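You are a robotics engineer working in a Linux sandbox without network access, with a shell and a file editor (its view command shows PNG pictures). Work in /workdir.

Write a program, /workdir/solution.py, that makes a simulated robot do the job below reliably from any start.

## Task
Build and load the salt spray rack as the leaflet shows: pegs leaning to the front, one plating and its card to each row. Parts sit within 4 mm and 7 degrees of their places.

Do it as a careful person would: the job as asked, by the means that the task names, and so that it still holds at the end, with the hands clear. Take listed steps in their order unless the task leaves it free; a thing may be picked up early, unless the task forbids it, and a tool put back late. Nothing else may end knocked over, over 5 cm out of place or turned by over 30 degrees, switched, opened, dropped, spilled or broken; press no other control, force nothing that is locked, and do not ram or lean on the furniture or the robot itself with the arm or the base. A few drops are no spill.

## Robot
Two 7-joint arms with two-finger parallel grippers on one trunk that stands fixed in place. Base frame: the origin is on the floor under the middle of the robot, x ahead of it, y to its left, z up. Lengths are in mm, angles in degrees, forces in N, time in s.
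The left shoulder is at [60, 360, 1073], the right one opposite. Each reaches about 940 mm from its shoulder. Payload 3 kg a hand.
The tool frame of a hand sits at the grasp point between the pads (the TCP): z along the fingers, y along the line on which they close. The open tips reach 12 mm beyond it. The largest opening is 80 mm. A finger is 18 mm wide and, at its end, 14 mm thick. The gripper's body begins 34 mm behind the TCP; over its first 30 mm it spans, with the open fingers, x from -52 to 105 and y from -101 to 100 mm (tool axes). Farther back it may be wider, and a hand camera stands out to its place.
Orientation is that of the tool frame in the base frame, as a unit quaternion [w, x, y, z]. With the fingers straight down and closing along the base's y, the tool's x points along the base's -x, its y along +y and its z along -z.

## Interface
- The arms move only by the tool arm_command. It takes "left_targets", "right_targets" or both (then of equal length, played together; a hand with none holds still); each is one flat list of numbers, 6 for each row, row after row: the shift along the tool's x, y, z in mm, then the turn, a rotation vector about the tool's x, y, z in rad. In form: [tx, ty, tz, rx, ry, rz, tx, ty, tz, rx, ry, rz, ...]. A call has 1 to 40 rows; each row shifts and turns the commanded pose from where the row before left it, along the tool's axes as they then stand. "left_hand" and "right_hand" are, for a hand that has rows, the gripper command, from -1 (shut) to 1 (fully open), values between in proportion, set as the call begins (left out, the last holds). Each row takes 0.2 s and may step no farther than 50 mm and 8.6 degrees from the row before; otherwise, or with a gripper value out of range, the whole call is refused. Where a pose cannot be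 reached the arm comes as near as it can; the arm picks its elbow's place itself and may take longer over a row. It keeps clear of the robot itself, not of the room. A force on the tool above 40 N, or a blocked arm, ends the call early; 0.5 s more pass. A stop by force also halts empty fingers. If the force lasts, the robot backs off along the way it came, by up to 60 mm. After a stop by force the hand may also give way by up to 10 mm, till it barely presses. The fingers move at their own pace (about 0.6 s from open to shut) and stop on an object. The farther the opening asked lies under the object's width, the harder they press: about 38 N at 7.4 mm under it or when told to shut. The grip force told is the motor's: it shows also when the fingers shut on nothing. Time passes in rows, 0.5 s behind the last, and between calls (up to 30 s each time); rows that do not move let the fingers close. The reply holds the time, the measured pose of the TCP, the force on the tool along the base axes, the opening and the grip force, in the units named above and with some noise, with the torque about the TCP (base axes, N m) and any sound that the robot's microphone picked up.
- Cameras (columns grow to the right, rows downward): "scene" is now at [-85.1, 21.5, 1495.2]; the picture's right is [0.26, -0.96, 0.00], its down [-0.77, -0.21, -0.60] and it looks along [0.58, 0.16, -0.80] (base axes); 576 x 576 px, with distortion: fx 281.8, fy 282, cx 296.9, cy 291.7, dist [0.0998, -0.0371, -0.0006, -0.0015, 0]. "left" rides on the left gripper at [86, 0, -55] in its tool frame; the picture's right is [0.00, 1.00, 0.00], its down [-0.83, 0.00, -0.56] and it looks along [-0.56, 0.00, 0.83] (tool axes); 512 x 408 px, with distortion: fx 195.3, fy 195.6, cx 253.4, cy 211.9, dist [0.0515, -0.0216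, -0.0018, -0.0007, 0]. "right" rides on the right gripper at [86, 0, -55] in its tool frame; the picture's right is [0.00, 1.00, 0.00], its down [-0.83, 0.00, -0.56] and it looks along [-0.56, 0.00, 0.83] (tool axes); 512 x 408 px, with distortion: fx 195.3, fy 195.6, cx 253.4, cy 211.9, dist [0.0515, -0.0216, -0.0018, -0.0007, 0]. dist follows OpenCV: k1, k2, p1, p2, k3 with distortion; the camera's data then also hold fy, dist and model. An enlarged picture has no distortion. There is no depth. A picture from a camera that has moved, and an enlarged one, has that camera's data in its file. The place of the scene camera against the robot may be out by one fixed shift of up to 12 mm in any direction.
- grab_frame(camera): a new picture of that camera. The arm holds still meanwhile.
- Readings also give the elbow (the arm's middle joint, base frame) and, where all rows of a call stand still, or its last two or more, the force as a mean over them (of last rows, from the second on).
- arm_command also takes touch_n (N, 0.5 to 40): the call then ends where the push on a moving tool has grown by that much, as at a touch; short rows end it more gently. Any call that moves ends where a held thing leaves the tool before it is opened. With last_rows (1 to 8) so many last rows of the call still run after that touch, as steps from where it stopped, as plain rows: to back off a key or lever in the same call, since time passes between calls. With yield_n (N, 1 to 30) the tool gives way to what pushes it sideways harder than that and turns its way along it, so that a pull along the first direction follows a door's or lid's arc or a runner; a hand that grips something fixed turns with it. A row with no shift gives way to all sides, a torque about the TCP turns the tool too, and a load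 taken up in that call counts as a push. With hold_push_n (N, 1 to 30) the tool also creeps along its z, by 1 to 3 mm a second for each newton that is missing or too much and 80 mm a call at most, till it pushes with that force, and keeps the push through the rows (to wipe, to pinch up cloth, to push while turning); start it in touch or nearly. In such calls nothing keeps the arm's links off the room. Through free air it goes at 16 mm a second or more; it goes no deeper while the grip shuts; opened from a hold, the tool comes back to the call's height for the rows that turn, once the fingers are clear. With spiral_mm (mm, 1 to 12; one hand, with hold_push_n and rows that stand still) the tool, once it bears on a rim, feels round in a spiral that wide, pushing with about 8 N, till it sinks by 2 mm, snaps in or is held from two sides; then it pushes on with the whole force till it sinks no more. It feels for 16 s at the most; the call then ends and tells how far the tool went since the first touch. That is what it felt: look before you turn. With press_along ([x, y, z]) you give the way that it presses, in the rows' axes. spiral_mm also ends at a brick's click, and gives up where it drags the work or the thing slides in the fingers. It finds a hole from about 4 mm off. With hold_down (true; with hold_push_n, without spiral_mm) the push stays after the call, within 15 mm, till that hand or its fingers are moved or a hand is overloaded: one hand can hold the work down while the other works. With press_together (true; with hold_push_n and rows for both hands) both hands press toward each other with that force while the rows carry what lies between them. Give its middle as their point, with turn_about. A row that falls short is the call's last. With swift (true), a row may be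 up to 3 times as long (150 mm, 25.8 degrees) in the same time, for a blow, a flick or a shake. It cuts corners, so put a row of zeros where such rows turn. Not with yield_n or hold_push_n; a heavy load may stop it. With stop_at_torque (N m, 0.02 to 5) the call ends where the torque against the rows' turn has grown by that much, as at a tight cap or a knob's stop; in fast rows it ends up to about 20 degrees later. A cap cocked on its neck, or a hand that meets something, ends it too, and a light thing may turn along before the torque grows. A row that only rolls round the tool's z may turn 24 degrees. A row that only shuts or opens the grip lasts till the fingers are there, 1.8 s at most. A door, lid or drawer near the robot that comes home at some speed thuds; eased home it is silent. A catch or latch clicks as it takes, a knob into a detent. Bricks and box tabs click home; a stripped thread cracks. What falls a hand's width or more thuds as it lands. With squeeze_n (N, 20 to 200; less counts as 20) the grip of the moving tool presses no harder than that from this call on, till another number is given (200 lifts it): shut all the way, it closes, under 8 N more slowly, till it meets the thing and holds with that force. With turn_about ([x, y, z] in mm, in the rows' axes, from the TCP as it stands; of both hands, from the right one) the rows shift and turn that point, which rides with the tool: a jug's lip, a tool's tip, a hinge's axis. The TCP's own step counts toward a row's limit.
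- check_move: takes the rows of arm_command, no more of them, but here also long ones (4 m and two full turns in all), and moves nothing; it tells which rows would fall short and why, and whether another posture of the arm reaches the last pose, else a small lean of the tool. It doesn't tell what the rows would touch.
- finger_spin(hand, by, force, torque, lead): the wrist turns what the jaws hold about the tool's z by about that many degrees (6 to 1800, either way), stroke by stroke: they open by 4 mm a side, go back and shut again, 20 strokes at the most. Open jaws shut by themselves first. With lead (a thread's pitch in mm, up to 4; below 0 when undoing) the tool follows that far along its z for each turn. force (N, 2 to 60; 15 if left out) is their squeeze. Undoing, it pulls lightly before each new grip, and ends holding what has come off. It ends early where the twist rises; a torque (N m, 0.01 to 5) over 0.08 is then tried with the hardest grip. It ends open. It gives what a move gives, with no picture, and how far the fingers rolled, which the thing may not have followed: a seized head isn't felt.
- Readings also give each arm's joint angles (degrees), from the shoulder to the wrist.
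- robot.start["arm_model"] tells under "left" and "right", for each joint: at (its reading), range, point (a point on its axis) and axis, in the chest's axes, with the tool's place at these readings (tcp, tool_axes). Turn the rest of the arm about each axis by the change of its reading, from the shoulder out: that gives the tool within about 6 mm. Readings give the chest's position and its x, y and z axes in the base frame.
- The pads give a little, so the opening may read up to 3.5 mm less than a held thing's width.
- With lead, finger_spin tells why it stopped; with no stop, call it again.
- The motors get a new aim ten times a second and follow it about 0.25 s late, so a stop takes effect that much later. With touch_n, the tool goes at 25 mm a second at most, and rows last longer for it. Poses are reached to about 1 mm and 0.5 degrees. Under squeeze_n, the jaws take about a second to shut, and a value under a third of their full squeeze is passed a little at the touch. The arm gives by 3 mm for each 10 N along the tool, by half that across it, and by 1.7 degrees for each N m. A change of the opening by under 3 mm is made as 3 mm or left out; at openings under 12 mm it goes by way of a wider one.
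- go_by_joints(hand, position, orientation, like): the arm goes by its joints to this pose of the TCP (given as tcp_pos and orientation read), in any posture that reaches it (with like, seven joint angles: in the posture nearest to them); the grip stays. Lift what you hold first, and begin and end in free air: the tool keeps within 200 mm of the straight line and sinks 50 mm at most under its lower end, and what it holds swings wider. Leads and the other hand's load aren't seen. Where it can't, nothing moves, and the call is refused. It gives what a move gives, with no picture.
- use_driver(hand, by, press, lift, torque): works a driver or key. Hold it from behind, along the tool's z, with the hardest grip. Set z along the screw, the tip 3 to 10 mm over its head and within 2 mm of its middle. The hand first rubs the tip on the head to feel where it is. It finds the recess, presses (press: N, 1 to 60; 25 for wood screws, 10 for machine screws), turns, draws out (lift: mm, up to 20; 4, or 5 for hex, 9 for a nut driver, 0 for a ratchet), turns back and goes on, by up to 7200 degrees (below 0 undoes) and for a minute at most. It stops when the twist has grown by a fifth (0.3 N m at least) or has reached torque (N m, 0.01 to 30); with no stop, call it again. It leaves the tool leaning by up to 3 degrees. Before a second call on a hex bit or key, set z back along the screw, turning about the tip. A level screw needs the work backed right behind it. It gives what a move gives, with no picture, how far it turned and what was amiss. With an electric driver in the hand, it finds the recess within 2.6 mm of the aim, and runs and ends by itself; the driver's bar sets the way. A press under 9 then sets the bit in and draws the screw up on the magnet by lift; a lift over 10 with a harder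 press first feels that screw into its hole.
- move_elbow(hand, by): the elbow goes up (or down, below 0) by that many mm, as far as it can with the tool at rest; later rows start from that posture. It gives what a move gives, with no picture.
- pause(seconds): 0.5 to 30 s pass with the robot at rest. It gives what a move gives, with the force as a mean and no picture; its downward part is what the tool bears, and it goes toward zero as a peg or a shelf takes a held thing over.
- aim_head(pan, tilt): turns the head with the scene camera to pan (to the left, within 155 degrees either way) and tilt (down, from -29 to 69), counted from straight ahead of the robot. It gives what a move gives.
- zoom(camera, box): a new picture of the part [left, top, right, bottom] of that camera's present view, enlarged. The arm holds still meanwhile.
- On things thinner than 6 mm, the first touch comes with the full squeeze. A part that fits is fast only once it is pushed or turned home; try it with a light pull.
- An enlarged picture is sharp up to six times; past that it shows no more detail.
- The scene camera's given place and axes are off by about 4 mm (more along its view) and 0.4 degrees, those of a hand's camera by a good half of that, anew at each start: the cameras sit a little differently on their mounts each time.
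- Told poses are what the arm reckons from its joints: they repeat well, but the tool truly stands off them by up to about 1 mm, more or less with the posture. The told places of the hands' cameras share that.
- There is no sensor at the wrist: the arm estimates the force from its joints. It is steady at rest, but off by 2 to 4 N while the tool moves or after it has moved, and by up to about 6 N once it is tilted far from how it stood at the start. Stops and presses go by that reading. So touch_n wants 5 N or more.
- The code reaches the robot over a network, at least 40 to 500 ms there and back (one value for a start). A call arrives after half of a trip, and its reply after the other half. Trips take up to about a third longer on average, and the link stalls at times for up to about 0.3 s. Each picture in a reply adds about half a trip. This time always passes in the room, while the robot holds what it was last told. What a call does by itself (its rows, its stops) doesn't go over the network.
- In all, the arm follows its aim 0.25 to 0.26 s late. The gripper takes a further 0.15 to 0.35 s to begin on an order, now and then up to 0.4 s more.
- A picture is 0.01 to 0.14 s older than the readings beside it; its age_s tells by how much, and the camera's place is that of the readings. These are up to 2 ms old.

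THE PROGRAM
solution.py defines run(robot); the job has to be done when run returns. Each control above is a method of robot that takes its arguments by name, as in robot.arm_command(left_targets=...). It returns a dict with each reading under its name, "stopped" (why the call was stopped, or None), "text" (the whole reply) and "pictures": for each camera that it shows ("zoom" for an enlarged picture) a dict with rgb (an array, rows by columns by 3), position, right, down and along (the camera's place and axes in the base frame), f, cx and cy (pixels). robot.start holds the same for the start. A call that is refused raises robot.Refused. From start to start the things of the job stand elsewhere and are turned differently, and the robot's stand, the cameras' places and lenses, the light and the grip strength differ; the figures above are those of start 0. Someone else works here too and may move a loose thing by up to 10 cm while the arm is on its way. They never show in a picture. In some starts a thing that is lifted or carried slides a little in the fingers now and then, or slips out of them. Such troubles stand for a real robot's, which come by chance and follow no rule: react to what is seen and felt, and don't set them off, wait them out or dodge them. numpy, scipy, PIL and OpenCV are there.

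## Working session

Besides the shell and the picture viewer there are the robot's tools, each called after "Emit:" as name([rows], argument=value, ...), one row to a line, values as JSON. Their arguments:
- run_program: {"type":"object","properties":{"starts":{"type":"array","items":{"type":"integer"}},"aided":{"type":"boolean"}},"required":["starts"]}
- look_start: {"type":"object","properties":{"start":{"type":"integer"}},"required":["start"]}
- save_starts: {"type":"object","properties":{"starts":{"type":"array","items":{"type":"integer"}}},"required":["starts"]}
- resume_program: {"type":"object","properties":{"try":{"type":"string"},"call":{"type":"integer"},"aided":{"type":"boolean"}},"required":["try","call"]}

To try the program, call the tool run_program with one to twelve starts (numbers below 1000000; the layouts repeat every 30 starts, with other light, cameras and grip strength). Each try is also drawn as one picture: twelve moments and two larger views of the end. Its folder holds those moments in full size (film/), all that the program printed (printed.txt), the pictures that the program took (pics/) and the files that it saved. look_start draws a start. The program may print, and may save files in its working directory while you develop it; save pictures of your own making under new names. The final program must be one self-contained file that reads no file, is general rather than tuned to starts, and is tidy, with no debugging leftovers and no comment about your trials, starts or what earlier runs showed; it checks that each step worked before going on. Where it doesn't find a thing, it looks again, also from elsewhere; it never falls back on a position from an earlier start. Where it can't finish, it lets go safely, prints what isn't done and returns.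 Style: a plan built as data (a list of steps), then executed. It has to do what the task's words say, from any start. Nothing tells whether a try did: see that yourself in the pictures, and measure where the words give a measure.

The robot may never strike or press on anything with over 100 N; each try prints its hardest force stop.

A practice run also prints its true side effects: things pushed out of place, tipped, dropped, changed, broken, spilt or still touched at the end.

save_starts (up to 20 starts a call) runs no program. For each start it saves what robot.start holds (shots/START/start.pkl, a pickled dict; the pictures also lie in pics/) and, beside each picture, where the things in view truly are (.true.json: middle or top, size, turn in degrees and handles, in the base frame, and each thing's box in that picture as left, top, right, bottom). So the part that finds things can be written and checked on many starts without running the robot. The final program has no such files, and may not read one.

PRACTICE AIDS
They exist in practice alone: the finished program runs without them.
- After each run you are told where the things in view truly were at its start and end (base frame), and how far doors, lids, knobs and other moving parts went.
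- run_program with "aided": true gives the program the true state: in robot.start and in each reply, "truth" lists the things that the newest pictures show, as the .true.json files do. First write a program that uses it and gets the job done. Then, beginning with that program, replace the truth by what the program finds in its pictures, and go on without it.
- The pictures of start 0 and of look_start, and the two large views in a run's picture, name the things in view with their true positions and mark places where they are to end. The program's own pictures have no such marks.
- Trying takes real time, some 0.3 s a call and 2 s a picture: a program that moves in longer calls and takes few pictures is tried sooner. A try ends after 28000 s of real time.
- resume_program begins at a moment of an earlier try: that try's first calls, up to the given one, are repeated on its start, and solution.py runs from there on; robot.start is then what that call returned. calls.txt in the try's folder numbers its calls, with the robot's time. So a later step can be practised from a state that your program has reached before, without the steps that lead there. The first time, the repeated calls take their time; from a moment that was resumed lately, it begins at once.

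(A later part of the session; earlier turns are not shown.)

```bash
cd /workdir && ls && wc src/*.py && cat src/10_geometry.py src/20_parts.py src/25_plan.py
```

```text
__pycache__
body.py
build.sh
cam0.py
col.py
dev_hooks.py
devlib.py
drop2_hooks.py
drop_hooks.py
ed.py
exp1.py
exp2.py
exp3.py
exp4.py
fg2.py
fg3.py
fg4.py
fg5.py
fitgeo.py
hl.py
lg.sh
mkres.py
mont.py
o1.txt
o2.txt
off.py
off2.py
off3.py
off4.py
off5.py
off6.py
off_base.py
pics
runs
shots
slips.py
solution.py
src
src_v1
src_v2
src_v3
src_v4
src_v5
start0
summ.py
t1.py
t10.py
t11.py
t12.py
t13.py
t2.py
t3.py
t4.py
t5.py
t6.py
t7.py
t8.py
t9.py
vt.py
w2.py
w3.py
w4.py
w5.py
w6.py
w7.py
wall.py
worlds.pkl
  193   916  7870 src/10_geometry.py
   81   543  4079 src/20_parts.py
  121   828  5763 src/25_plan.py
  307  2166 17761 src/30_vision.py
  177  1007  8708 src/40_arm.py
  286  1731 15471 src/50_bench.py
  519  3043 26742 src/60_job.py
 1684 10234 86394 total
"""Builds and loads the salt spray rack: two ends, three peg bars, twelve test nuts, three lot cards."""
import contextlib
import functools
import itertools
from dataclasses import dataclass

import cv2
import numpy as np
from scipy import ndimage
from scipy.interpolate import RegularGridInterpolator
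from scipy.spatial import ConvexHull
from scipy.spatial.transform import Rotation


# ---------------------------------------------------------------- poses (4 x 4, mm and degrees)

def pose(x=0.0, y=0.0, z=0.0, yaw=0.0, pitch=0.0, roll=0.0):
    T = np.eye(4)
    T[:3, :3] = Rotation.from_euler("ZYX", [yaw, pitch, roll], degrees=True).as_matrix()
    T[:3, 3] = x, y, z
    return T


def twist(v):
    """The pose for a shift in mm and a rotation vector in rad."""
    T = np.eye(4)
    T[:3, :3] = Rotation.from_rotvec(v[3:]).as_matrix()
    T[:3, 3] = v[:3]
    return T


def untwist(T):
    return np.r_[T[:3, 3], Rotation.from_matrix(T[:3, :3]).as_rotvec()]


def inv(T):
    return np.linalg.inv(T)


def apply(T, points):
    return np.asarray(points, float) @ T[:3, :3].T + T[:3, 3]


def heading(T):
    return np.degrees(np.arctan2(T[1, 0], T[0, 0]))


def angle_between(a, b):
    return np.degrees(np.arctan2(np.linalg.norm(np.cross(a, b)), np.dot(a, b)))


def tilt(tool):
    """How far the tool points away from straight down."""
    return angle_between(tool[:3, 2], (0, 0, -1))


def gap(A, B):
    """Distance and angle between two poses."""
    v = untwist(inv(A) @ B)
    return np.linalg.norm(v[:3]), np.degrees(np.linalg.norm(v[3:]))


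def unit(v):
    return v / np.maximum(np.linalg.norm(v, axis=-1, keepdims=True), 1e-12)


# ---------------------------------------------------------------- solids

def box(x, y, z):
    return np.array(list(itertools.product(x, y, z)), float)


def ring(radius, z, sides=20):
    a = np.arange(sides) * 2 * np.pi / sides
    return np.c_[radius * np.cos(a), radius * np.sin(a), np.full(sides, z)]


def rounded(length, width, radius, z):
    x, y = length / 2 - radius, width / 2 - radius
    return np.vstack([ring(radius, z, 12) + corner for corner in box((-x, x), (-y, y), (0,))])


def pocket(x, y, length, width, floor, top, lead):
    """A rectangular recess with a chamfered mouth, as two cuts."""
    def section(grow, z):
        return box((x - length / 2 - grow, x + length / 2 + grow), (y - width / 2 - grow, y + width / 2 + grow), z)
    return [section(0, (floor, top)), np.r_[section(0, (top - lead,)), section(lead, (top + 0.01,))]]


class Solid:
    """Convex pieces joined together, less convex cuts; holds sample points along all their edges."""

    def __init__(self, pieces, cuts=(), step=3.0):
        self.pieces = pieces
        self.corners = np.vstack(pieces)
        self.low, self.high = self.corners.min(0), self.corners.max(0)
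        self.centre, self.size = (self.low + self.high) / 2, np.linalg.norm(self.high - self.low)
        self.is_cut = np.array([False] * len(pieces) + [True] * len(cuts))
        self.planes, samples = [], []
        for corners in [*pieces, *cuts]:
            hull = ConvexHull(corners)
            self.planes.append(np.unique(hull.equations.round(6), axis=0))
            for i, neighbours in enumerate(hull.neighbors):
                for k, j in enumerate(neighbours):
                    if i < j and hull.equations[i, :3] @ hull.equations[j, :3] < 0.9999:
                        a, b = corners[np.delete(hull.simplices[i], k)]
                        length = np.linalg.norm(b - a)
                        count = max(1, round(length / step))
                        share = min(1.0, length / count / step)
                        samples += [np.r_[a + (b - a) * (n + 0.5) / count, (b - a) / length, share] for n in range(count)]
        samples = np.array(samples)
        samples = samples[((samples[:, :3] > self.low - 0.4) & (samples[:, :3] < self.high + 0.4)).all(1)]
        self.points, self.tangents, self.shares = samples[:, :3], samples[:, 3:6], samples[:, 6]

    def cast(self, origin, rays):
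        """Distance (inf for a miss) and surface normal where rays from one point first meet the solid."""
        rows = np.arange(len(rays))
        enter, leave, normals = [], [], []
        for planes, cut in zip(self.planes, self.is_cut):
            slope = rays @ planes[:, :3].T
            slope[np.abs(slope) < 1e-9] = 1e-9
            t = -(planes[:, :3] @ origin + planes[:, 3]) / slope
            near, far = np.where(slope < 0, t, -np.inf), np.where(slope > 0, t, np.inf)
            enter.append(near.max(1))
            leave.append(far.min(1))
            normals.append(-planes[far.argmin(1), :3] if cut else planes[near.argmax(1), :3])
        enter, leave = np.array(enter), np.array(leave)
        hits = np.where((enter < leave) & (leave > 0), np.where(self.is_cut[:, None], leave, enter), np.inf)
        within = (hits[:, None] + 0.02 > enter) & (hits[:, None] + 0.02 < leave)
        hits[~within[:, ~self.is_cut].any(1) | within[:, self.is_cut].any(1)] = np.inf
        first = hits.argmin(0)
        return hits[first, rows], np.array(normals)[first, rows]

    def edges_seen_from(self, eye):
        """Indices of the samples that lie on a visible crease or outline."""
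        offset = self.points - eye
        distance = np.linalg.norm(offset, axis=1)
        across = np.cross(unit(offset), self.tangents)
        sides = [self.cast(eye, unit(offset + s * 0.08 * unit(across))) for s in (1, -1)]
        (t1, n1), (t2, n2) = [(np.minimum(t, 1e6), n) for t, n in sides]
        here = np.minimum(np.abs(t1 - distance), np.abs(t2 - distance)) < 1.2
        crease = ((n1 * n2).sum(1) < 0.85) | (np.abs(t1 - t2) > 2.5)
        return np.flatnonzero(here & crease & (np.linalg.norm(across, axis=1) > 0.15))

    def distance(self, points, limit):
        """A lower bound on the distance to the nearest of the points (below 0 inside), at most limit."""
        near = points[((points > self.low - limit) & (points < self.high + limit)).all(1)]
        depth = np.array([(near @ planes[:, :3].T + planes[:, 3]).max(1) for planes in self.planes])
        return np.vstack([depth[~self.is_cut].min(0), -depth[self.is_cut]]).max(0).min(initial=limit)


@dataclass(eq=False)
class Body:
    solid: Solid
    pose: np.ndarray
    colour: str = ""

    @property
    def centre(self):
        return apply(self.pose, self.solid.centre)

    @property
    def corners(self):
        return apply(self.pose, self.solid.corners)

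    @property
    def span(self):
        """The radius of a close look at it."""
        return 40 + self.solid.size / 2

    def moved(self, move):
        return Body(self.solid, move @ self.pose, self.colour)

    def surrounds(self, point, margin):
        local = apply(inv(self.pose), point)
        return (local > self.solid.low - margin).all() and (local < self.solid.high + margin).all()

    def hides(self, eye, points):
        """Which of the points this body hides from the eye."""
        local = inv(self.pose)
        eye, points = apply(local, eye), apply(local, points)
        if (np.minimum(eye, points.min(0)) > self.solid.high).any() or (np.maximum(eye, points.max(0)) < self.solid.low).any():
            return np.zeros(len(points), bool)
        return self.solid.cast(eye, unit(points - eye))[0] < np.linalg.norm(points - eye, axis=1) - 0.5

    def clearance(self, other, limit):
        """The gap between two bodies, at most limit."""
        relative = inv(self.pose) @ other.pose
        corners = apply(relative, other.solid.corners)
        if (corners.min(0) > self.solid.high + limit).any() or (corners.max(0) < self.solid.low - limit).any():
            return limit
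        return min(self.solid.distance(apply(relative, other.solid.points), limit),
                   other.solid.distance(apply(inv(relative), self.solid.points), limit))


# ---------------------------------------------------------------- the things, each with its origin under its middle

BENCH = 750.0
SLOT_X, SLOT_FLOOR = 105.0, 10.0
STEPS = {"front": (-50.0, 40.0), "middle": (0.0, 60.0), "back": (50.0, 80.0)}
NOTCH_DEPTH = 12.0
PEGS = [pose(x, 0, 16, roll=15) for x in (-76, -38, 0, 38)]
CARD_SLOT = pose(77, 0, 21)


def end_solid():
    pieces = []
    for y, top in STEPS.values():
        pieces.append(box((-9, 9), (y - 25, y + 25), (0, top - NOTCH_DEPTH)))
        for s in (-1, 1):
            pieces.append(np.r_[box((-9, 9), (y + s * 25, y + s * 7.4), (0, top - 1.5)),
                                box((-9, 9), (y + s * 25, y + s * 8.9), (top,))])
    return Solid(pieces, step=2.5)


def bar_solid():
    tenons = box((-118, 118), (-7, 7), (0.5, 12))
    beam = np.r_[box((-94.5, 94.5), (-12,), (0, 12.8)), box((-94.5, 94.5), (12,), (0, 19.2))]
    holder = box((60.7, 93.3), (-8, 8), (5, 34))
    peg = np.r_[ring(3.5, -2), ring(3.5, 17), ring(2, 20)]
    return Solid([tenons, beam, holder, *(apply(T, peg) for T in PEGS)],
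                 pocket(CARD_SLOT[0, 3], 0, 24.6, 4.6, CARD_SLOT[2, 3], 34, 1.0), step=2.5)


def nut_solid():
    body = np.r_[ring(9.8, 1, 6), ring(9.8, 29, 6), ring(8.45, 0, 24), ring(8.45, 30, 24)]
    bore = [np.r_[ring(4.5, -1), ring(4.5, 31)], np.r_[ring(4.5, 29.2), ring(5.25, 30.01)], np.r_[ring(4.5, 0.8), ring(5.25, -0.01)]]
    return Solid([body], bore, step=1.5)


@functools.cache
def hand_solid(opening, with_camera=True):
    """The gripper in its tool frame, with the wrist behind it."""
    pieces = [np.r_[box((-18, 18), (-95, 95), (-34,)), box((-22, 22), (-100, 100), (-43,)), box((-31, 31), (-102, 102), (-100,))],
              box((-52, -28), (-18, 18), (-80, -40)), np.r_[ring(50, -100, 12), ring(58, -330, 12)]]
    for s in (-1, 1):
        def finger(inner, outer, half_width, z):
            return box((-half_width, half_width), (s * (opening / 2 + inner), s * (opening / 2 + outer)), z)
        pieces += [finger(0, 14, 9, (-6.5, 12)), np.r_[finger(8, 14.5, 9, (-6.5,)), finger(16, 26, 10.5, (-22,))],
                   finger(10, 26, 10.5, (-34, -22))]
    if with_camera:
        pieces += [apply(pose(92.5, 0, -64.5, pitch=-34), box((-12, 12), (-14, 14), (-11, 11))),
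                   np.r_[box((30,), (-6, 6), (-98, -86)), box((85,), (-6, 6), (-74, -62))]]
    return Solid(pieces, step=6.0)


BASE = Solid([box((-130, 130), (-90, 90), (0, 22))],
             [cut for s in (-1, 1) for cut in pocket(s * SLOT_X, 0, 18.8, 150.8, SLOT_FLOOR, 22, 1.5)], step=4.0)
END, BAR, NUT = end_solid(), bar_solid(), nut_solid()
CARD = Solid([box((-12, 12), (-2, 2), (0, 40))], step=1.5)
STAND = Solid([box((-75, 75), (-17.7, 17.7), (0, 15.7))], [box((x - 13, x + 13), (-3, 3), (5, 16)) for x in (-50, 0, 50)])
TRAY = Solid([np.r_[rounded(236, 180, 20, 0), rounded(236, 180, 20, 13)]],
             [np.r_[rounded(204, 148, 6, 3), rounded(284, 228, 46, 58)]], step=6.0)
LEAFLET = Solid([np.r_[box((-212, 212), (0, 125), (0,)), box((-212, 212), (83,), (289,))]], step=6.0)
WALL = Solid([box((10, 300), (-1500, 1500), (0, 2000))], step=500)
TOP = Solid([box((100, 1500), (-1500, 1500), (-60, 0))], step=500)
SHOULDER = Solid([np.r_[ring(120, -350, 10), ring(120, 130, 10)]], step=60)


class PadEdges:
    """The sharp edges of the finger pads as the hand's own camera sees them, at one opening."""
    opening = 24.0

    def __init__(self):
        lines = np.array([[(8.5, 1, 9.6), (8.5, 9, 9.6)], [(8.5, 9.46, 9.6), (8.5, 9.46, -5.9)],
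                          [(8.5, 8.1, -5.9), (-8.55, 8.1, -5.8)], [(-8.55, 8, -5.8), (-8.55, 0.5, -5.8)],
                          [(-8.55, -0.13, -5.8), (-3.5, -0.13, -5.8)]]) + [0, self.opening / 2, 0]
        lines = np.r_[lines, lines * [1, -1, 1]]
        self.points = np.vstack([np.linspace(a, b, 20)[2:-2] for a, b in lines])
        self.tangents = np.repeat(unit(lines[:, 1] - lines[:, 0]), 16, axis=0)
        self.shares = np.ones(len(self.points))

    def edges_seen_from(self, eye):
        return np.arange(len(self.points))


# ---------------------------------------------------------------- how parts are handled, and the plan

DOWN = pose(pitch=180)
X, Y, Z = np.eye(3)


@dataclass(eq=False)
class Grasp:
    """A way to hold a part."""
    pose: np.ndarray        # of the tool, in the part's frame
    width: float            # of the part there
    pinch: float = 9.0      # how far under that width the fingers close
    cost: float = 0.0
    slack: float = 0.0      # how far above its pose the ground may stop the hand

    @property
    def gape(self):
        """The opening with which the hand comes and leaves."""
        return round(max(self.width + 7, 14))


def both_ways(angles):
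    return sorted({*angles, *(-angle for angle in angles)})


def grasps(point, yaws, pitches, width, **more):
    """Grasps from above on a part that stands, pitched either way round a point."""
    return [Grasp(pose(*point, yaw) @ DOWN @ pose(pitch=pitch), width, **more) for yaw in yaws for pitch in both_ways(pitches)]


def side_grasps(point, ups, closing, pitches, width, depth, slack=4.0, **more):
    """Grasps on a part that lies with one of these axes up; the fingertips reach that deep under the point."""
    found = []
    for up, sign, pitch in itertools.product(ups, (1, -1), both_ways(pitches)):
        frame, slant = pose(*point), np.radians(abs(pitch))
        frame[:3, :3] = np.c_[sign * np.cross(closing, up), sign * np.array(closing), up]
        back = 12 + (9 * np.sin(slant) - depth) / np.cos(slant)
        found.append(Grasp(frame @ DOWN @ pose(pitch=pitch) @ pose(z=-back), width, slack=slack, **more))
    return found


def flat_pinches(height, closing, pitches, width, cost):
    """Grasps by the edges on a card that lies flat, with the fingertips right down on the ground."""
    return side_grasps((0, 0, height), (Y,), closing, pitches, width, 2.8, slack=3.0, pinch=5.0, cost=cost)


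@dataclass(eq=False)
class Kind:
    """A sort of part."""
    solid: Solid
    grasps: list            # fit for putting it in
    rough_grasps: list      # fit only for moving it about
    symmetries: list        # turns that leave it the same
    rests: list             # its ways to lie, first as it is laid out
    yaws: tuple             # the headings that differ when it is laid out
    depth: float            # how deep it goes home
    lean: float = 0.0       # how far it may lean as it is stood on the bench
    wobble: float = 0.0     # a cost for standing it on the bench
    props: tuple = ()       # its ways to lie against other things


@dataclass(eq=False)
class Part(Body):
    """A part as last seen; one that is askew does not rest flat on the bench."""
    kind: Kind = None
    askew: bool = False


def resting(*heights_and_turns):
    return [pose(z=BENCH + height, pitch=pitch, roll=roll) for height, pitch, roll in heights_and_turns]


ENDS = Kind(
    solid=END,
    grasps=grasps((0, 15, 53), (90, -90), (0, 15), 18) + grasps((0, 33, 70), (90, -90), (0, 15), 18, cost=1)
    + grasps((0, 15, 53), (90, -90), (30,), 18, cost=3) + grasps((0, 33, 70), (90, -90), (30,), 18, cost=3),
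    rough_grasps=side_grasps((0, 50, 71), (X, -X), Y, (0, 30, 45), 50, 8)
    + side_grasps((0, 12, 30), (X, -X), Z, (0, 20), 60, 8) + side_grasps((0, -38, 20), (X, -X), Z, (0, 20), 40, 8, cost=2),
    symmetries=[pose()], rests=resting((0, 0, 0), (9, 90, 0), (9, -90, 0)), yaws=(-180, 180), depth=12)
BARS = Kind(
    solid=BAR,
    grasps=grasps((10, 0, 14), (0, 180), (0,), 24)
    + [grasp for x in (19, -19, -45, -70, -84) for grasp in grasps((x, 0, 16), (0, 180), (0, 15), 24, cost=abs(x) / 15)]
    + grasps((77, 0, 33.5), (90, -90), (0,), 32.6, cost=5),
    rough_grasps=side_grasps((77, 0, 29), (Y, -Y), X, (0, 30, 45), 32.6, 9.5),
    symmetries=[pose()], rests=resting((0, 0, 0), (12, 0, 90), (12, 0, -90)), yaws=(-180, 180), depth=12, lean=20)
NUTS = Kind(
    solid=NUT,
    grasps=grasps((0, 0, 27), (0,), (0, 15, 30), 17, slack=3.0),
    rough_grasps=side_grasps((0, 0, 22), (Y,), X, (0, 30, 45), 19.6, 7.5) + side_grasps((0, 0, 15), (Y,), Z, (0, 20), 30, 7.5, cost=2),
    symmetries=[flip @ pose(yaw=yaw) for flip in (pose(), pose(z=30, pitch=180)) for yaw in range(0, 360, 60)],
    rests=resting((3, 0, 0), (10, 0, 90)), yaws=(0, 60), depth=20, lean=12, props=resting((8, 0, 55)))
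CARDS = Kind(
    solid=CARD,
    grasps=grasps((0, 0, 40), (90,), (0, 15, 30, 45), 24, pinch=5.0) + grasps((0, 0, 38), (0,), (0, 15, 30, 45), 4, pinch=4.0, cost=12)
    + [grasp for grasp in flat_pinches(31, X, (30, 45), 24, cost=3) if tilt(grasp.pose) < 90],
    rough_grasps=flat_pinches(20, X, (0, 15, 30), 24, cost=0) + flat_pinches(20, Z, (0, 15, 30), 40, cost=2)
    + flat_pinches(7, X, (0, 15, 30), 24, cost=2) + flat_pinches(33, X, (0, 15), 24, cost=2),
    symmetries=[pose(), pose(yaw=180)], rests=resting((5, 0, 0), (2, 0, -90)), yaws=(-180, 0), depth=13, wobble=35, props=resting((2, 0, -55)))


@dataclass(eq=False)
class Step:
    """Puts a part at its seat in the frame of the first of the rack's parts that guide it."""
    name: str
    kind: Kind
    colour: str
    guides: tuple
    seat: np.ndarray


ROWS = (("back", "black", "green"), ("middle", "gold", "red"), ("front", "silver", "blue"))
PLAN = [
    *(Step(f"{side} end", ENDS, "white", ("base",), pose(x, 0, SLOT_FLOOR)) for side, x in (("right", SLOT_X), ("left", -SLOT_X))),
    *(Step(f"{row} bar", BARS, "white", ("base", "left end", "right end"), pose(0, y, SLOT_FLOOR + top - NOTCH_DEPTH))
      for row, (y, top) in STEPS.items()),
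    *(Step(f"{plating} nut {n}", NUTS, plating, (f"{row} bar",), peg) for row, plating, _ in ROWS for n, peg in enumerate(PEGS, 1)),
    *(Step(f"{colour} card", CARDS, colour, (f"{row} bar",), CARD_SLOT) for row, _, colour in ROWS),
]
```

```bash
cd /workdir && cat src/30_vision.py src/40_arm.py
```

```text
# ---------------------------------------------------------------- pictures

# Ranges of brightness, warmth (red over blue) and greenness, as logarithms against the grey of the rack's base.
COLOURS = {
    "bench": ((-1.7, -0.4), (-1.3, -0.15), (0.22, 0.8)),
    "grey": ((-0.9, 0.22), (-0.22, 0.17), (-0.1, 0.12)),
    "white": ((-0.05, 0.9), (0.05, 0.3), (-0.1, 0.14)),
    "paper": ((0.1, 0.9), (-0.15, 0.08), (-0.1, 0.1)),
    "wood": ((-1.3, 0.2), (0.45, 1.05), (-0.05, 0.22)),
    "black": ((-3.0, -0.7), (-0.3, 0.25), (-0.15, 0.15)),
    "gold": ((-1.3, 0.3), (0.7, 2.2), (0.2, 0.8)),
    "silver": ((-0.55, 0.8), (-0.35, 0.05), (0.0, 0.2)),
    "green": ((-1.6, 0.1), (-0.25, 0.6), (0.3, 1.4)),
    "red": ((-1.6, 0.1), (0.6, 2.4), (-1.0, -0.12)),
    "blue": ((-1.6, 0.1), (-2.0, -0.45), (-0.35, 0.15)),
}


class View:
    """An undistorted picture, the pose of its camera, and the bodies of the robot that stand in its way."""

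    def __init__(self, picture, camera_pose, white, screens=()):
        self.pose, self.white, self.screens = camera_pose, white, list(screens)
        self.eye = camera_pose[:3, 3]
        self.focal, self.middle = picture["f"], np.array([picture["cx"], picture["cy"]])
        self.rgb = cv2.GaussianBlur(np.asarray(picture["rgb"], np.float32), (0, 0), 0.8)
        self.likenesses, self.heed = {}, np.ones(self.rgb.shape[:2], np.float32)

    def pixels(self, points):
        local = apply(inv(self.pose), points)
        return self.middle + self.focal * local[..., :2] / np.maximum(local[..., 2:], 1e-3)

    def shows(self, points, screens=()):
        pixels = self.pixels(points)
        seen = ((pixels > 3) & (pixels < np.array(self.rgb.shape[1::-1]) - 4)).all(1)
        for body in [*self.screens, *screens]:
            if seen.any():
                seen[seen] = ~body.hides(self.eye, points[seen])
        return seen

    def sample(self, image, pixels, border=cv2.BORDER_CONSTANT):
        return cv2.remap(image, np.clip(pixels, -9e3, 9e3).astype(np.float32), None, cv2.INTER_LINEAR, borderMode=border)

    def silhouette(self, bodies):
        mask = np.zeros(self.rgb.shape[:2], np.uint8)
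        for body in bodies:
            for piece in body.solid.pieces:
                corners = apply(body.pose, piece)
                if (apply(inv(self.pose), corners)[:, 2] > 5).all():
                    cv2.fillConvexPoly(mask, cv2.convexHull(np.rint(self.pixels(corners)).astype(np.int32)), 1)
        return mask > 0

    def disregard(self, body):
        """Keeps the outline of a body in front from passing for an edge of something behind it."""
        self.heed = 1 - ndimage.binary_dilation(self.silhouette([body]), iterations=2).astype(np.float32)

    def match(self, colour):
        """For each pixel, from 0 to 1, how well it has that colour."""
        red, green, blue = np.moveaxis(np.log((self.rgb + 4) / (self.white + 4)), -1, 0)
        features = (red + green + blue) / 3, red - blue, green - (red + blue) / 2
        inside = [np.minimum(f - low, high - f) / (0.15 * (high - low)) for f, (low, high) in zip(features, COLOURS[colour])]
        return np.clip(np.min(inside, axis=0) + 0.5, 0, 1).astype(np.float32)

    def likeness(self, colour):
        """The match for that colour, with bores, letters and other holes filled in."""
        if colour not in self.likenesses:
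            match = self.match(colour)
            self.likenesses[colour] = np.maximum(match, ndimage.binary_fill_holes(match > 0.8))
        return self.likenesses[colour]

    def colour_share(self, body, colour, screens=()):
        """The share of what shows of the body that has that colour."""
        rows, columns = (index[::len(index) // 400 + 1] for index in np.nonzero(self.silhouette([body])))
        if len(rows) == 0:
            return 0.0
        rays = unit(np.c_[np.c_[columns, rows] - self.middle, np.full(len(rows), self.focal)]) @ self.pose[:3, :3].T
        depth = body.solid.cast(apply(inv(body.pose), self.eye), rays @ body.pose[:3, :3])[0]
        seen = np.isfinite(depth) & self.shows(self.eye + rays * np.minimum(depth, 1e4)[:, None], screens)
        return self.likeness(colour)[rows, columns][seen].sum() / max(seen.sum(), 1)

    def colour_spill(self, body, colour, screens):
        """The share of a rim round the body that has that colour without a known thing being there."""
        inner = ndimage.binary_dilation(self.silhouette([body]), iterations=2)
        rim = ndimage.binary_dilation(inner, iterations=4) & ~inner
        alike = self.silhouette([other for other in screens if other.colour == colour or other.solid is LEAFLET])
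        return self.likeness(colour)[rim & ~alike].sum() / max(rim.sum(), 1)

    def flatten(self, image, xs, ys, z):
        """The picture laid onto a level plane, rows along x."""
        return self.sample(image, self.pixels(np.stack(np.broadcast_arrays(xs[:, None], ys, z), axis=-1)))


# ---------------------------------------------------------------- searching by silhouette

def stencil(body, eye, level, cell, half):
    """The body's shadow from the eye on a level plane, as weights: positive inside and negative on a rim around it."""
    mask = np.zeros((2 * half + 1,) * 2, np.uint8)
    for piece in body.solid.pieces:
        rays = apply(body.pose, piece) - eye
        shadow = (eye + rays * (level - eye[2]) / rays[:, 2:] - body.centre)[:, 1::-1] / cell + half
        cv2.fillConvexPoly(mask, cv2.convexHull(np.rint(shadow * 16).astype(np.int32)), 1, shift=4)
    rim = cv2.dilate(mask, np.ones((7, 7))) - mask
    return (mask / mask.sum() - rim / rim.sum()).astype(np.float32)


def search(view, likeness, resting, area, yaws):
    """Scores and bodies for the places in the area (low and high x, y) where a resting body may lie."""
    level, extent = resting.centre[2], np.abs(resting.corners - resting.centre).max(0)
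    radius, height = np.hypot(*extent[:2]), view.eye[2] - level
    cell = np.clip(radius / 30, 1, 5)
    steps = int(min(1.5 * height / extent[2], 200 / cell)) + 1
    found = []
    for x, y in itertools.product(*(np.arange(low + steps * cell, high + steps * cell, 2 * steps * cell) for low, high in area)):
        lean = np.hypot(x - view.eye[0], y - view.eye[1]) / (height - extent[2])
        half = int((radius * height / (height - extent[2]) + extent[2] * lean) / cell) + 5
        offsets = np.arange(-steps - half, steps + half + 1) * cell
        image = view.flatten(likeness, x + offsets, y + offsets, level)
        if image.sum() * cell ** 2 < radius ** 2 / 5 or image[half:-half, half:-half].max() < 0.5:
            continue
        for yaw in np.arange(*yaws, np.degrees(2 * cell / radius)):
            body = resting.moved(pose(x, y, 0, yaw) @ pose(*-resting.centre[:2]))
            scores = cv2.matchTemplate(image, stencil(body, view.eye, level, cell, half), cv2.TM_CCORR)
            for i, j in np.argwhere((scores > 0.3) & (scores == cv2.dilate(scores, np.ones((15, 15))))):
                place = x + (i - steps) * cell, y + (j - steps) * cell
                if all(low <= v <= high for v, (low, high) in zip(place, area)):
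                    found.append((scores[i, j], body.moved(pose(place[0] - x, place[1] - y))))
    return found


# ---------------------------------------------------------------- fitting edges

class Edges:
    """The edges of some bodies that one view should show: points, directions and weights."""

    def __init__(self, view, bodies, screens):
        rows = []
        for body in bodies:
            solid = body.solid
            index = solid.edges_seen_from(apply(inv(body.pose), view.eye))
            found = np.c_[apply(body.pose, solid.points[index]), solid.tangents[index] @ body.pose[:3, :3].T, solid.shares[index]]
            rows.append(found[view.shows(found[:, :3], [other for other in [*bodies, *screens] if other is not body])])
        rows = np.vstack(rows)
        rows = rows[::len(rows) // 700 + 1]
        self.view, self.points, self.tangents, self.weights = view, rows[:, :3], rows[:, 3:6], rows[:, 6]
        self.colour, self.covered = bodies[0].colour, {}
        if len(rows) and bodies[0].solid is CARD and view.focal > 4 * np.linalg.norm(bodies[0].centre - view.eye):
            self.place(pose(), pose())
            mask = view.silhouette(bodies).astype(np.float32)
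            self.covered = {side: view.sample(mask, (self.pixels + side * self.across)[:, None]) > 0.5 for side in (-4, 4)}

    def place(self, move, frame):
        """Projects the moved edges, and reckons by how many pixels a twist of frame shifts each across itself."""
        view = self.view
        points = apply(move, self.points)
        self.pixels = view.pixels(points)
        self.along = unit(view.pixels(points + 0.1 * self.tangents @ move[:3, :3].T) - self.pixels)
        self.across = self.along[:, ::-1] * [-1, 1]
        depth = apply(inv(view.pose), points)[:, 2:]
        slope = np.c_[view.focal * self.across, -(self.across * (self.pixels - view.middle)).sum(1)] / depth
        slope = slope @ view.pose[:3, :3].T @ frame[:3, :3]
        self.per_mm = np.linalg.norm(slope, axis=1)
        self.jacobian = np.c_[slope, np.cross(apply(inv(frame), points), slope)]

    def contrast(self, half):
        """The picture's slope across each edge, within half pixels of it; a card's edges count most where they bound its colour."""
        line = self.pixels[:, None] + np.arange(-half - 1, half + 2)[:, None] * self.across[:, None]
        profile = np.mean([self.view.sample(self.view.rgb, line + k * self.along[:, None], cv2.BORDER_REPLICATE)
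                           for k in (-3, -1.5, 0, 1.5, 3)], axis=0)
        slope = np.linalg.norm(profile[:, 2:] - profile[:, :-2], axis=2) / 2 * self.view.sample(self.view.heed, line[:, 1:-1])
        for side, covered in self.covered.items():
            alike = self.view.sample(self.view.likeness(self.colour), line[:, 1:-1] + side * self.across[:, None])
            slope *= np.where(covered, 0.35 + 0.65 * alike, 1 - 0.8 * alike)
        return slope

    def votes(self, twists):
        """For each twist, the weight of the edges that it brings near an edge in the picture."""
        shifts = self.jacobian.astype(np.float32) @ twists.T.astype(np.float32)
        half, slack = int(min(3 * shifts.std(1).max(), 200)) + 3, int(0.25 * shifts.std()) + 1
        contrast = self.contrast(half)
        strength = np.maximum(contrast - 1.5, 0) / (contrast + 5)
        strength = cv2.blur(cv2.dilate(strength, np.ones((1, 2 * slack - 1))), (slack | 1, 1))
        columns = np.clip(np.rint(shifts).astype(int) + half, 0, 2 * half)
        return self.weights @ np.take_along_axis(strength, columns, 1)

    def nearest(self, within):
        """The offset in mm to the most likely edge in the picture, and how sure that edge is."""
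        reach = np.maximum(2.0, within * self.per_mm)[:, None]
        half = int(np.median(reach)) + 2
        contrast, offsets = self.contrast(half), np.arange(1 - half, half)
        before, at, after = contrast[:, :-2], contrast[:, 1:-1], contrast[:, 2:]
        score = ((at >= after) & (at > before) & (at > 2.5)) * np.sqrt(np.minimum(at, 30)) * np.exp(-1.5 * (offsets / reach) ** 2)
        best = np.arange(len(score)), score.argmax(1)
        fraction = 0.5 * (before[best] - after[best]) / np.minimum(before[best] - 2 * at[best] + after[best], -1e-6)
        return (offsets[best[1]] + np.clip(fraction, -1, 1)) / self.per_mm, (score[best] > 0) * np.minimum(at[best] / 12, 1)


@dataclass(eq=False)
class Fit:
    move: np.ndarray
    support: float


def fit(bodies, views, frame, spread, screens=()):
    """Finds the one move, of about spread (mm, degrees) in frame's axes, that lays the bodies' edges on the pictures'."""
    sigma = np.r_[spread[:3], np.radians(spread[3:])]
    guesses = np.random.default_rng(0).normal(size=(3000, 6))
    guesses[0] = 0
    x = np.zeros(6)
    for stage in (1.0, 0.45, 0.2, 0.08, -0.8, -0.5, -0.4):
        moved = frame @ twist(x)
        if stage in (1.0, 0.45, -0.8):
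            anchor = moved
            edges = [Edges(view, [body.moved(moved @ inv(frame)) for body in bodies], screens) for view in views]
            edges = [e for e in edges if len(e.points) >= 8]
            if not edges:
                return Fit(np.eye(4), 0.0)
        for e in edges:
            e.place(moved @ inv(anchor), moved)
        weights = np.concatenate([e.weights for e in edges])
        if stage > 0:
            steps = guesses * sigma * stage
            score = sum(e.votes(steps) for e in edges) / weights.sum() - 0.002 * (((x + steps) / sigma) ** 2).sum(1)
            step = steps[score.argmax()]
        else:
            offsets, sureness = np.hstack([e.nearest(-stage) for e in edges])
            per_mm = np.concatenate([e.per_mm for e in edges])
            jacobian = np.vstack([e.jacobian for e in edges]) / per_mm[:, None]
            noise, step = np.maximum(0.15, 0.5 / per_mm), np.zeros(6)
            for _ in range(6):
                misfit = (offsets - jacobian @ step) / noise
                w = weights * sureness / (1 + misfit ** 2) / (3 * noise) ** 2
                step = np.linalg.solve(jacobian.T @ (jacobian * w[:, None]) + np.diag(sigma ** -2),
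                                       jacobian.T @ (w * offsets) - x / sigma ** 2)
        x = untwist(twist(x) @ twist(step))
    return Fit(frame @ twist(x) @ inv(frame), weights @ ((sureness > 0) & (np.abs(misfit) < 2.5)) / weights.sum())


def settle(body, views, shift, turn, screens=(), lift=1.0, tilt=0.3):
    """Fits a body that rests on something level."""
    return fit([body], views, pose(*body.centre), (shift, shift, lift, tilt, tilt, turn), screens)


def shortlist(sights, solid, colour, rests, yaws, known, count):
    """Up to count likely bodies that are none of the known ones, with score and view; sights are views with their areas."""
    candidates = []
    for view, area in sights:
        taken = view.silhouette([*view.screens, *(b for b in known if b.solid is LEAFLET or b.colour == colour)])
        likeness = view.likeness(colour) * np.where(taken, np.float32(0.25), np.float32(1))
        candidates += [(score, body, view) for rest in rests for score, body in search(view, likeness, Body(solid, rest, colour), area, yaws)]
    listed = []
    for score, body, view in sorted(candidates, key=lambda c: -c[0]):
        rivals = [other for _, other, _ in listed if other.surrounds(body.centre, 6)]
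        if len(listed) < count and len(rivals) <= len(rests) and all(gap(other.pose, body.pose)[1] > 20 for other in rivals) \
                and not any(other.solid is solid and other.surrounds(body.centre, 2) for other in known):
            listed.append((score, body, view))
    return listed


def best_apart(rated, known, count):
    """The best of the rated bodies that neither touch each other nor reach into known ones."""
    chosen = []
    for quality, body in sorted(rated, key=lambda r: -r[0]):
        if all(body.clearance(other, 0) > -4 for other in known) and all(body.clearance(other, 1) > 0 for _, other in chosen):
            chosen.append((quality, body))
    return chosen[:count]


def detect(sights, solid, colour, rest, yaws, count=1, known=(), lift=1.0):
    """Up to count bodies in that resting pose, best first, each with a quality from 0 to 1."""
    rated = []
    for score, body, view in shortlist(sights, solid, colour, [rest], yaws, known, 2 * count + 4):
        result = settle(body, [view], max(2.5, solid.size / 70), 350 / solid.size, known, lift)
        rated.append(((score + result.support) / 2, body.moved(result.move)))
    return best_apart(rated, known, count)


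def hunt(views, area, kind, colour, count, known, suspects):
    """Like detect, for parts that may lie any way and on other things; it takes views from different sides."""
    def rate(body, support):
        shown = [view for view in views if view.shows(body.corners, known).mean() > 0.3]
        fills = [view.colour_share(body, colour, known) - view.colour_spill(body, colour, known) for view in shown]
        return (support + sum(fills) / max(len(fills), 1.3)) / 2
    rests = [*kind.rests, *kind.props, *(pose(z=45) @ rest for rest in kind.rests)]
    listed, rated = shortlist([(view, area) for view in views], kind.solid, colour, rests, (-180, 180), known, 2 * count + 8), []
    for _, body, view in listed + [(1.0, body, views[0]) for body in suspects if body.kind is kind and body.colour == colour]:
        if body.corners[:, 2].min() < BENCH + 20 and np.abs(body.pose[2, :3]).max() > 0.99:
            result = settle(body, views, 3.0, 400 / kind.solid.size, known, lift=1.5)
            part = Part(kind.solid, result.move @ body.pose, colour, kind)
            rated.append((rate(part, result.support) + 0.04, part))
        for spread in ((3, 3, 14, 14, 14, 8), (2, 2, 5, 8, 8, 5)):
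            ray = Rotation.align_vectors([view.eye - body.centre], [(0, 0, 1)])[0].as_rotvec()
            result = fit([body], views, twist(np.r_[body.centre, ray]), spread, known)
            body = body.moved(result.move)
        if body.corners[:, 2].min() > BENCH - 4:
            rated.append((rate(body, result.support), Part(kind.solid, body.pose, colour, kind, askew=True)))
    return best_apart(rated, known, count)


def is_upside_down(card, view):
    """Whether the card's pale letter lies in its lower half."""
    face = 2 * np.sign(apply(inv(card.pose), view.eye)[1])
    letter = box(np.arange(-6, 7), (face,), np.arange(21, 35))
    upper, lower = (view.sample(view.rgb, view.pixels(apply(card.pose @ flip, letter))[None]).min(2).mean()
                    for flip in (pose(), pose(z=40, pitch=180)))
    return lower > upper


# ---------------------------------------------------------------- the robot

class Setback(Exception):
    """Something did not go as planned; the step is taken up again."""


def camera_pose(picture):
    T = pose(*picture["position"])
    T[:3, :3] = Rotation.from_matrix(np.array([picture["right"], picture["down"], picture["along"]], float).T).as_matrix()
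    return T


class Camera:
    """Takes enlarged pictures, which have no distortion; until the base is found, the first picture's mean counts as its grey."""

    def __init__(self, robot, name):
        self.robot, self.name, self.data = robot, name, robot.start["pictures"][name]
        self.white = self.data["rgb"].mean((0, 1))

    def view(self, own_pose, points, screens=()):
        """A view that takes in all the points, as far as the camera's field allows."""
        data = self.data
        local = apply(inv(own_pose), points)
        rays = local[:, :2] / np.maximum(local[:, 2:], 0.4 * np.linalg.norm(local, axis=1, keepdims=True))
        r2 = np.minimum((rays ** 2).sum(1, keepdims=True), 2)
        size = np.array(data["rgb"].shape[1::-1], float)
        pixels = [data["cx"], data["cy"]] + data["f"] * rays * (1 + data["dist"][0] * r2 + data["dist"][1] * r2 ** 2)
        low, high = np.clip(pixels.min(0), 0, size), np.clip(pixels.max(0), 0, size)
        half = size / 2 * np.clip(((high - low) / size).max(), 1 / 5, 1)
        middle = np.clip((low + high) / 2, half, size - half)
        reply = self.robot.zoom(camera=self.name, box=[float(v) for v in (*(middle - half), *(middle + half))])
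        return View(reply["pictures"]["zoom"], own_pose, self.white, screens)


class Arm:
    """One arm with its gripper, its camera and the part that it holds."""
    OPEN = 80.0

    def __init__(self, robot, side):
        self.robot, self.side, self.reading = robot, side, robot.start
        self.sign = 1 if side == "left" else -1
        self.shoulder = np.array([60.0, 360.0 * self.sign, 1073.0])
        self.parking = pose(330, 700 * self.sign, 1130, 40 * self.sign) @ DOWN
        self.camera = Camera(robot, side)
        self.mount = inv(self.pose) @ camera_pose(self.camera.data)
        self.part = self.grasp = self.hold = None
        self.is_stuck = False

    @property
    def pose(self):
        w, x, y, z = self.reading[self.side + "_orientation"]
        T = pose(*self.reading[self.side + "_tcp_pos"])
        T[:3, :3] = Rotation.from_quat([x, y, z, w]).as_matrix()
        return T

    @property
    def opening(self):
        return float(self.reading[self.side + "_width"])

    @property
    def held(self):
        return Body(self.part.solid, self.pose @ self.hold, self.part.colour)

    def bodies(self, tool, opening=None):
        """The hand at that pose, and what it holds."""
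        hand = Body(hand_solid(round(self.opening if opening is None else opening)), tool)
        return [hand, Body(self.part.solid, tool @ self.hold)] if self.part else [hand]

    def spin_and_tilt(self, tool):
        """The tool's turn about the vertical, counted within the wrist's range, and its tilt from straight down."""
        axis = np.cross([0, 0, -1], tool[:3, 2])
        slant = unit(axis) * np.radians(tilt(tool))
        spin = heading(twist(np.r_[0, 0, 0, -slant]) @ tool @ DOWN)
        return spin - 360 * round((spin - self.easiest_spin(tool)) / 360), slant

    def easiest_spin(self, tool):
        x, y, _ = apply(tool, (0, 0, -207)) - self.shoulder
        return np.degrees(np.arctan2(y, x)) - 45 * self.sign

    def strain(self, tool):
        """A cost that is 0 well inside the arm's range and about 20 at its limits."""
        flange = apply(tool, (0, 0, -207)) - self.shoulder
        stretch = np.linalg.norm(flange - 88 * unit(flange - (flange @ tool[:3, 2]) * tool[:3, 2]))
        twisted = abs(self.spin_and_tilt(tool)[0] - self.easiest_spin(tool))
        return 20 * (max(0, (stretch - 630) / 80) ** 3 + max(0, (290 - stretch) / 120) ** 2 + max(0, (twisted - 110) / 50) ** 2)

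    def between(self, start, end, step=40.0, turn=8.0):
        """Poses along a straight line from just after start to end, turning the way that the wrist can."""
        (spin0, tilt0), (spin1, tilt1) = self.spin_and_tilt(start), self.spin_and_tilt(end)
        if gap(start, end)[1] < 12:
            spin1 -= 360 * round((spin1 - spin0) / 360)
        angle = np.hypot(spin1 - spin0, np.degrees(np.linalg.norm(tilt1 - tilt0))) * 1.1
        count = int(max(gap(start, end)[0] / step, angle / turn)) + 1
        first, last = np.r_[start[:3, 3], tilt0, spin0], np.r_[end[:3, 3], tilt1, spin1]
        return [twist(v[:6]) @ pose(yaw=v[6]) @ DOWN for v in np.linspace(first, last, count + 1)[1:]]

    def through(self, stations, **steps):
        return [T for a, b in zip([self.pose, *stations], stations) for T in self.between(a, b, **steps)]

    def rows(self, start, poses):
        return {self.side + "_targets": [float(v) for a, b in zip([start, *poses], poses) for v in untwist(inv(a) @ b)]}

    def can_reach(self, stations):
        reply = self.robot.check_move(**self.rows(self.pose, self.through(stations, step=300, turn=45)))
        return not any("would fall short" in key for key in reply)

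    def follow(self, poses, opening=None, **options):
        """Moves through the poses; tells whether something stopped the arm on the way."""
        if opening is not None:
            options[self.side + "_hand"] = float(np.clip(opening / 40 - 1, -1, 1))
        start = self.pose
        for first in range(0, len(poses), 40):
            chunk = poses[first:first + 40]
            self.reading = self.robot.arm_command(**self.rows(start, chunk), **options)
            if self.part and ("left the tool" in (self.reading["stopped"] or "") or self.opening < self.grasp.width - 0.75 * self.grasp.pinch):
                self.part = None
                raise Setback("the part slipped out of the fingers")
            if self.reading["stopped"]:
                return True
            start = chunk[-1]
        return False

    def go(self, stations):
        """A move through free air that comes to rest at each station."""
        for _ in range(2):
            if self.follow([T for a, b in zip([self.pose, *stations], stations) for T in (*self.between(a, b), b)]):
                raise Setback(self.reading["stopped"])
            if max(gap(self.pose, stations[-1])) < 4:
                return
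            stations = stations[-1:]
        self.is_stuck = True
        raise Setback(f"the {self.side} arm fell short")

    def raise_elbow(self):
        """Rows let the elbow wander sideways; this brings it back over the line from the shoulder to the wrist."""
        sideways = unit(np.cross([0, 0, 1], apply(self.pose, (0, 0, -207)) - self.shoulder))
        if abs((self.reading[self.side + "_elbow"] - self.shoulder) @ sideways) > 60:
            self.reading = self.robot.move_elbow(hand=self.side, by=250)

    @property
    def is_wound_up(self):
        return self.is_stuck or np.abs(self.reading[self.side + "_joint angles"])[[0, 2, 4]].max() > 100

    def unwind(self):
        """Goes to the parking place by the joints, into a plain posture."""
        self.is_stuck = False
        self.follow(self.through([self.clear_of_bench]))
        x, y, z, w = Rotation.from_matrix(self.parking[:3, :3]).as_quat().tolist()
        self.reading = self.robot.go_by_joints(hand=self.side, position=self.parking[:3, 3].tolist(), orientation=[w, x, y, z],
                                               like=[-50, -22, 0, 133, 0, 69, -10])

    @property
    def clear_of_bench(self):
        x, _, z = self.pose[:3, 3]
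        return pose(min(0, 470 - x), 0, max(0, 1110 - z)) @ self.pose

    def feel(self, stations, step=5.0, force=10.0):
        """A slow move that ends at a touch; tells whether there was one."""
        return self.follow(self.through(stations, step=step, turn=2.5), touch_n=force)

    def grip(self, opening):
        if abs(self.opening - opening) > 1.5:
            self.follow([self.pose], opening)

    def look(self, points):
        return self.camera.view(self.pose @ self.mount, points, [Body(hand_solid(round(self.opening), False), self.pose)])

    def calibrate(self):
        """Finds where the camera truly sits from the edges of the hand's own pads."""
        self.follow([self.pose], PadEdges.opening)
        view = self.camera.view(self.mount, box((-12, 12), (-32, 32), (-10, 14)))
        result = fit([Body(PadEdges(), np.eye(4))], [view], self.mount, (2.5, 2.5, 2.5, 0.05, 0.05, 0.3))
        if result.support > 0.7:
            self.mount = inv(result.move) @ self.mount
        return result.support > 0.7
```

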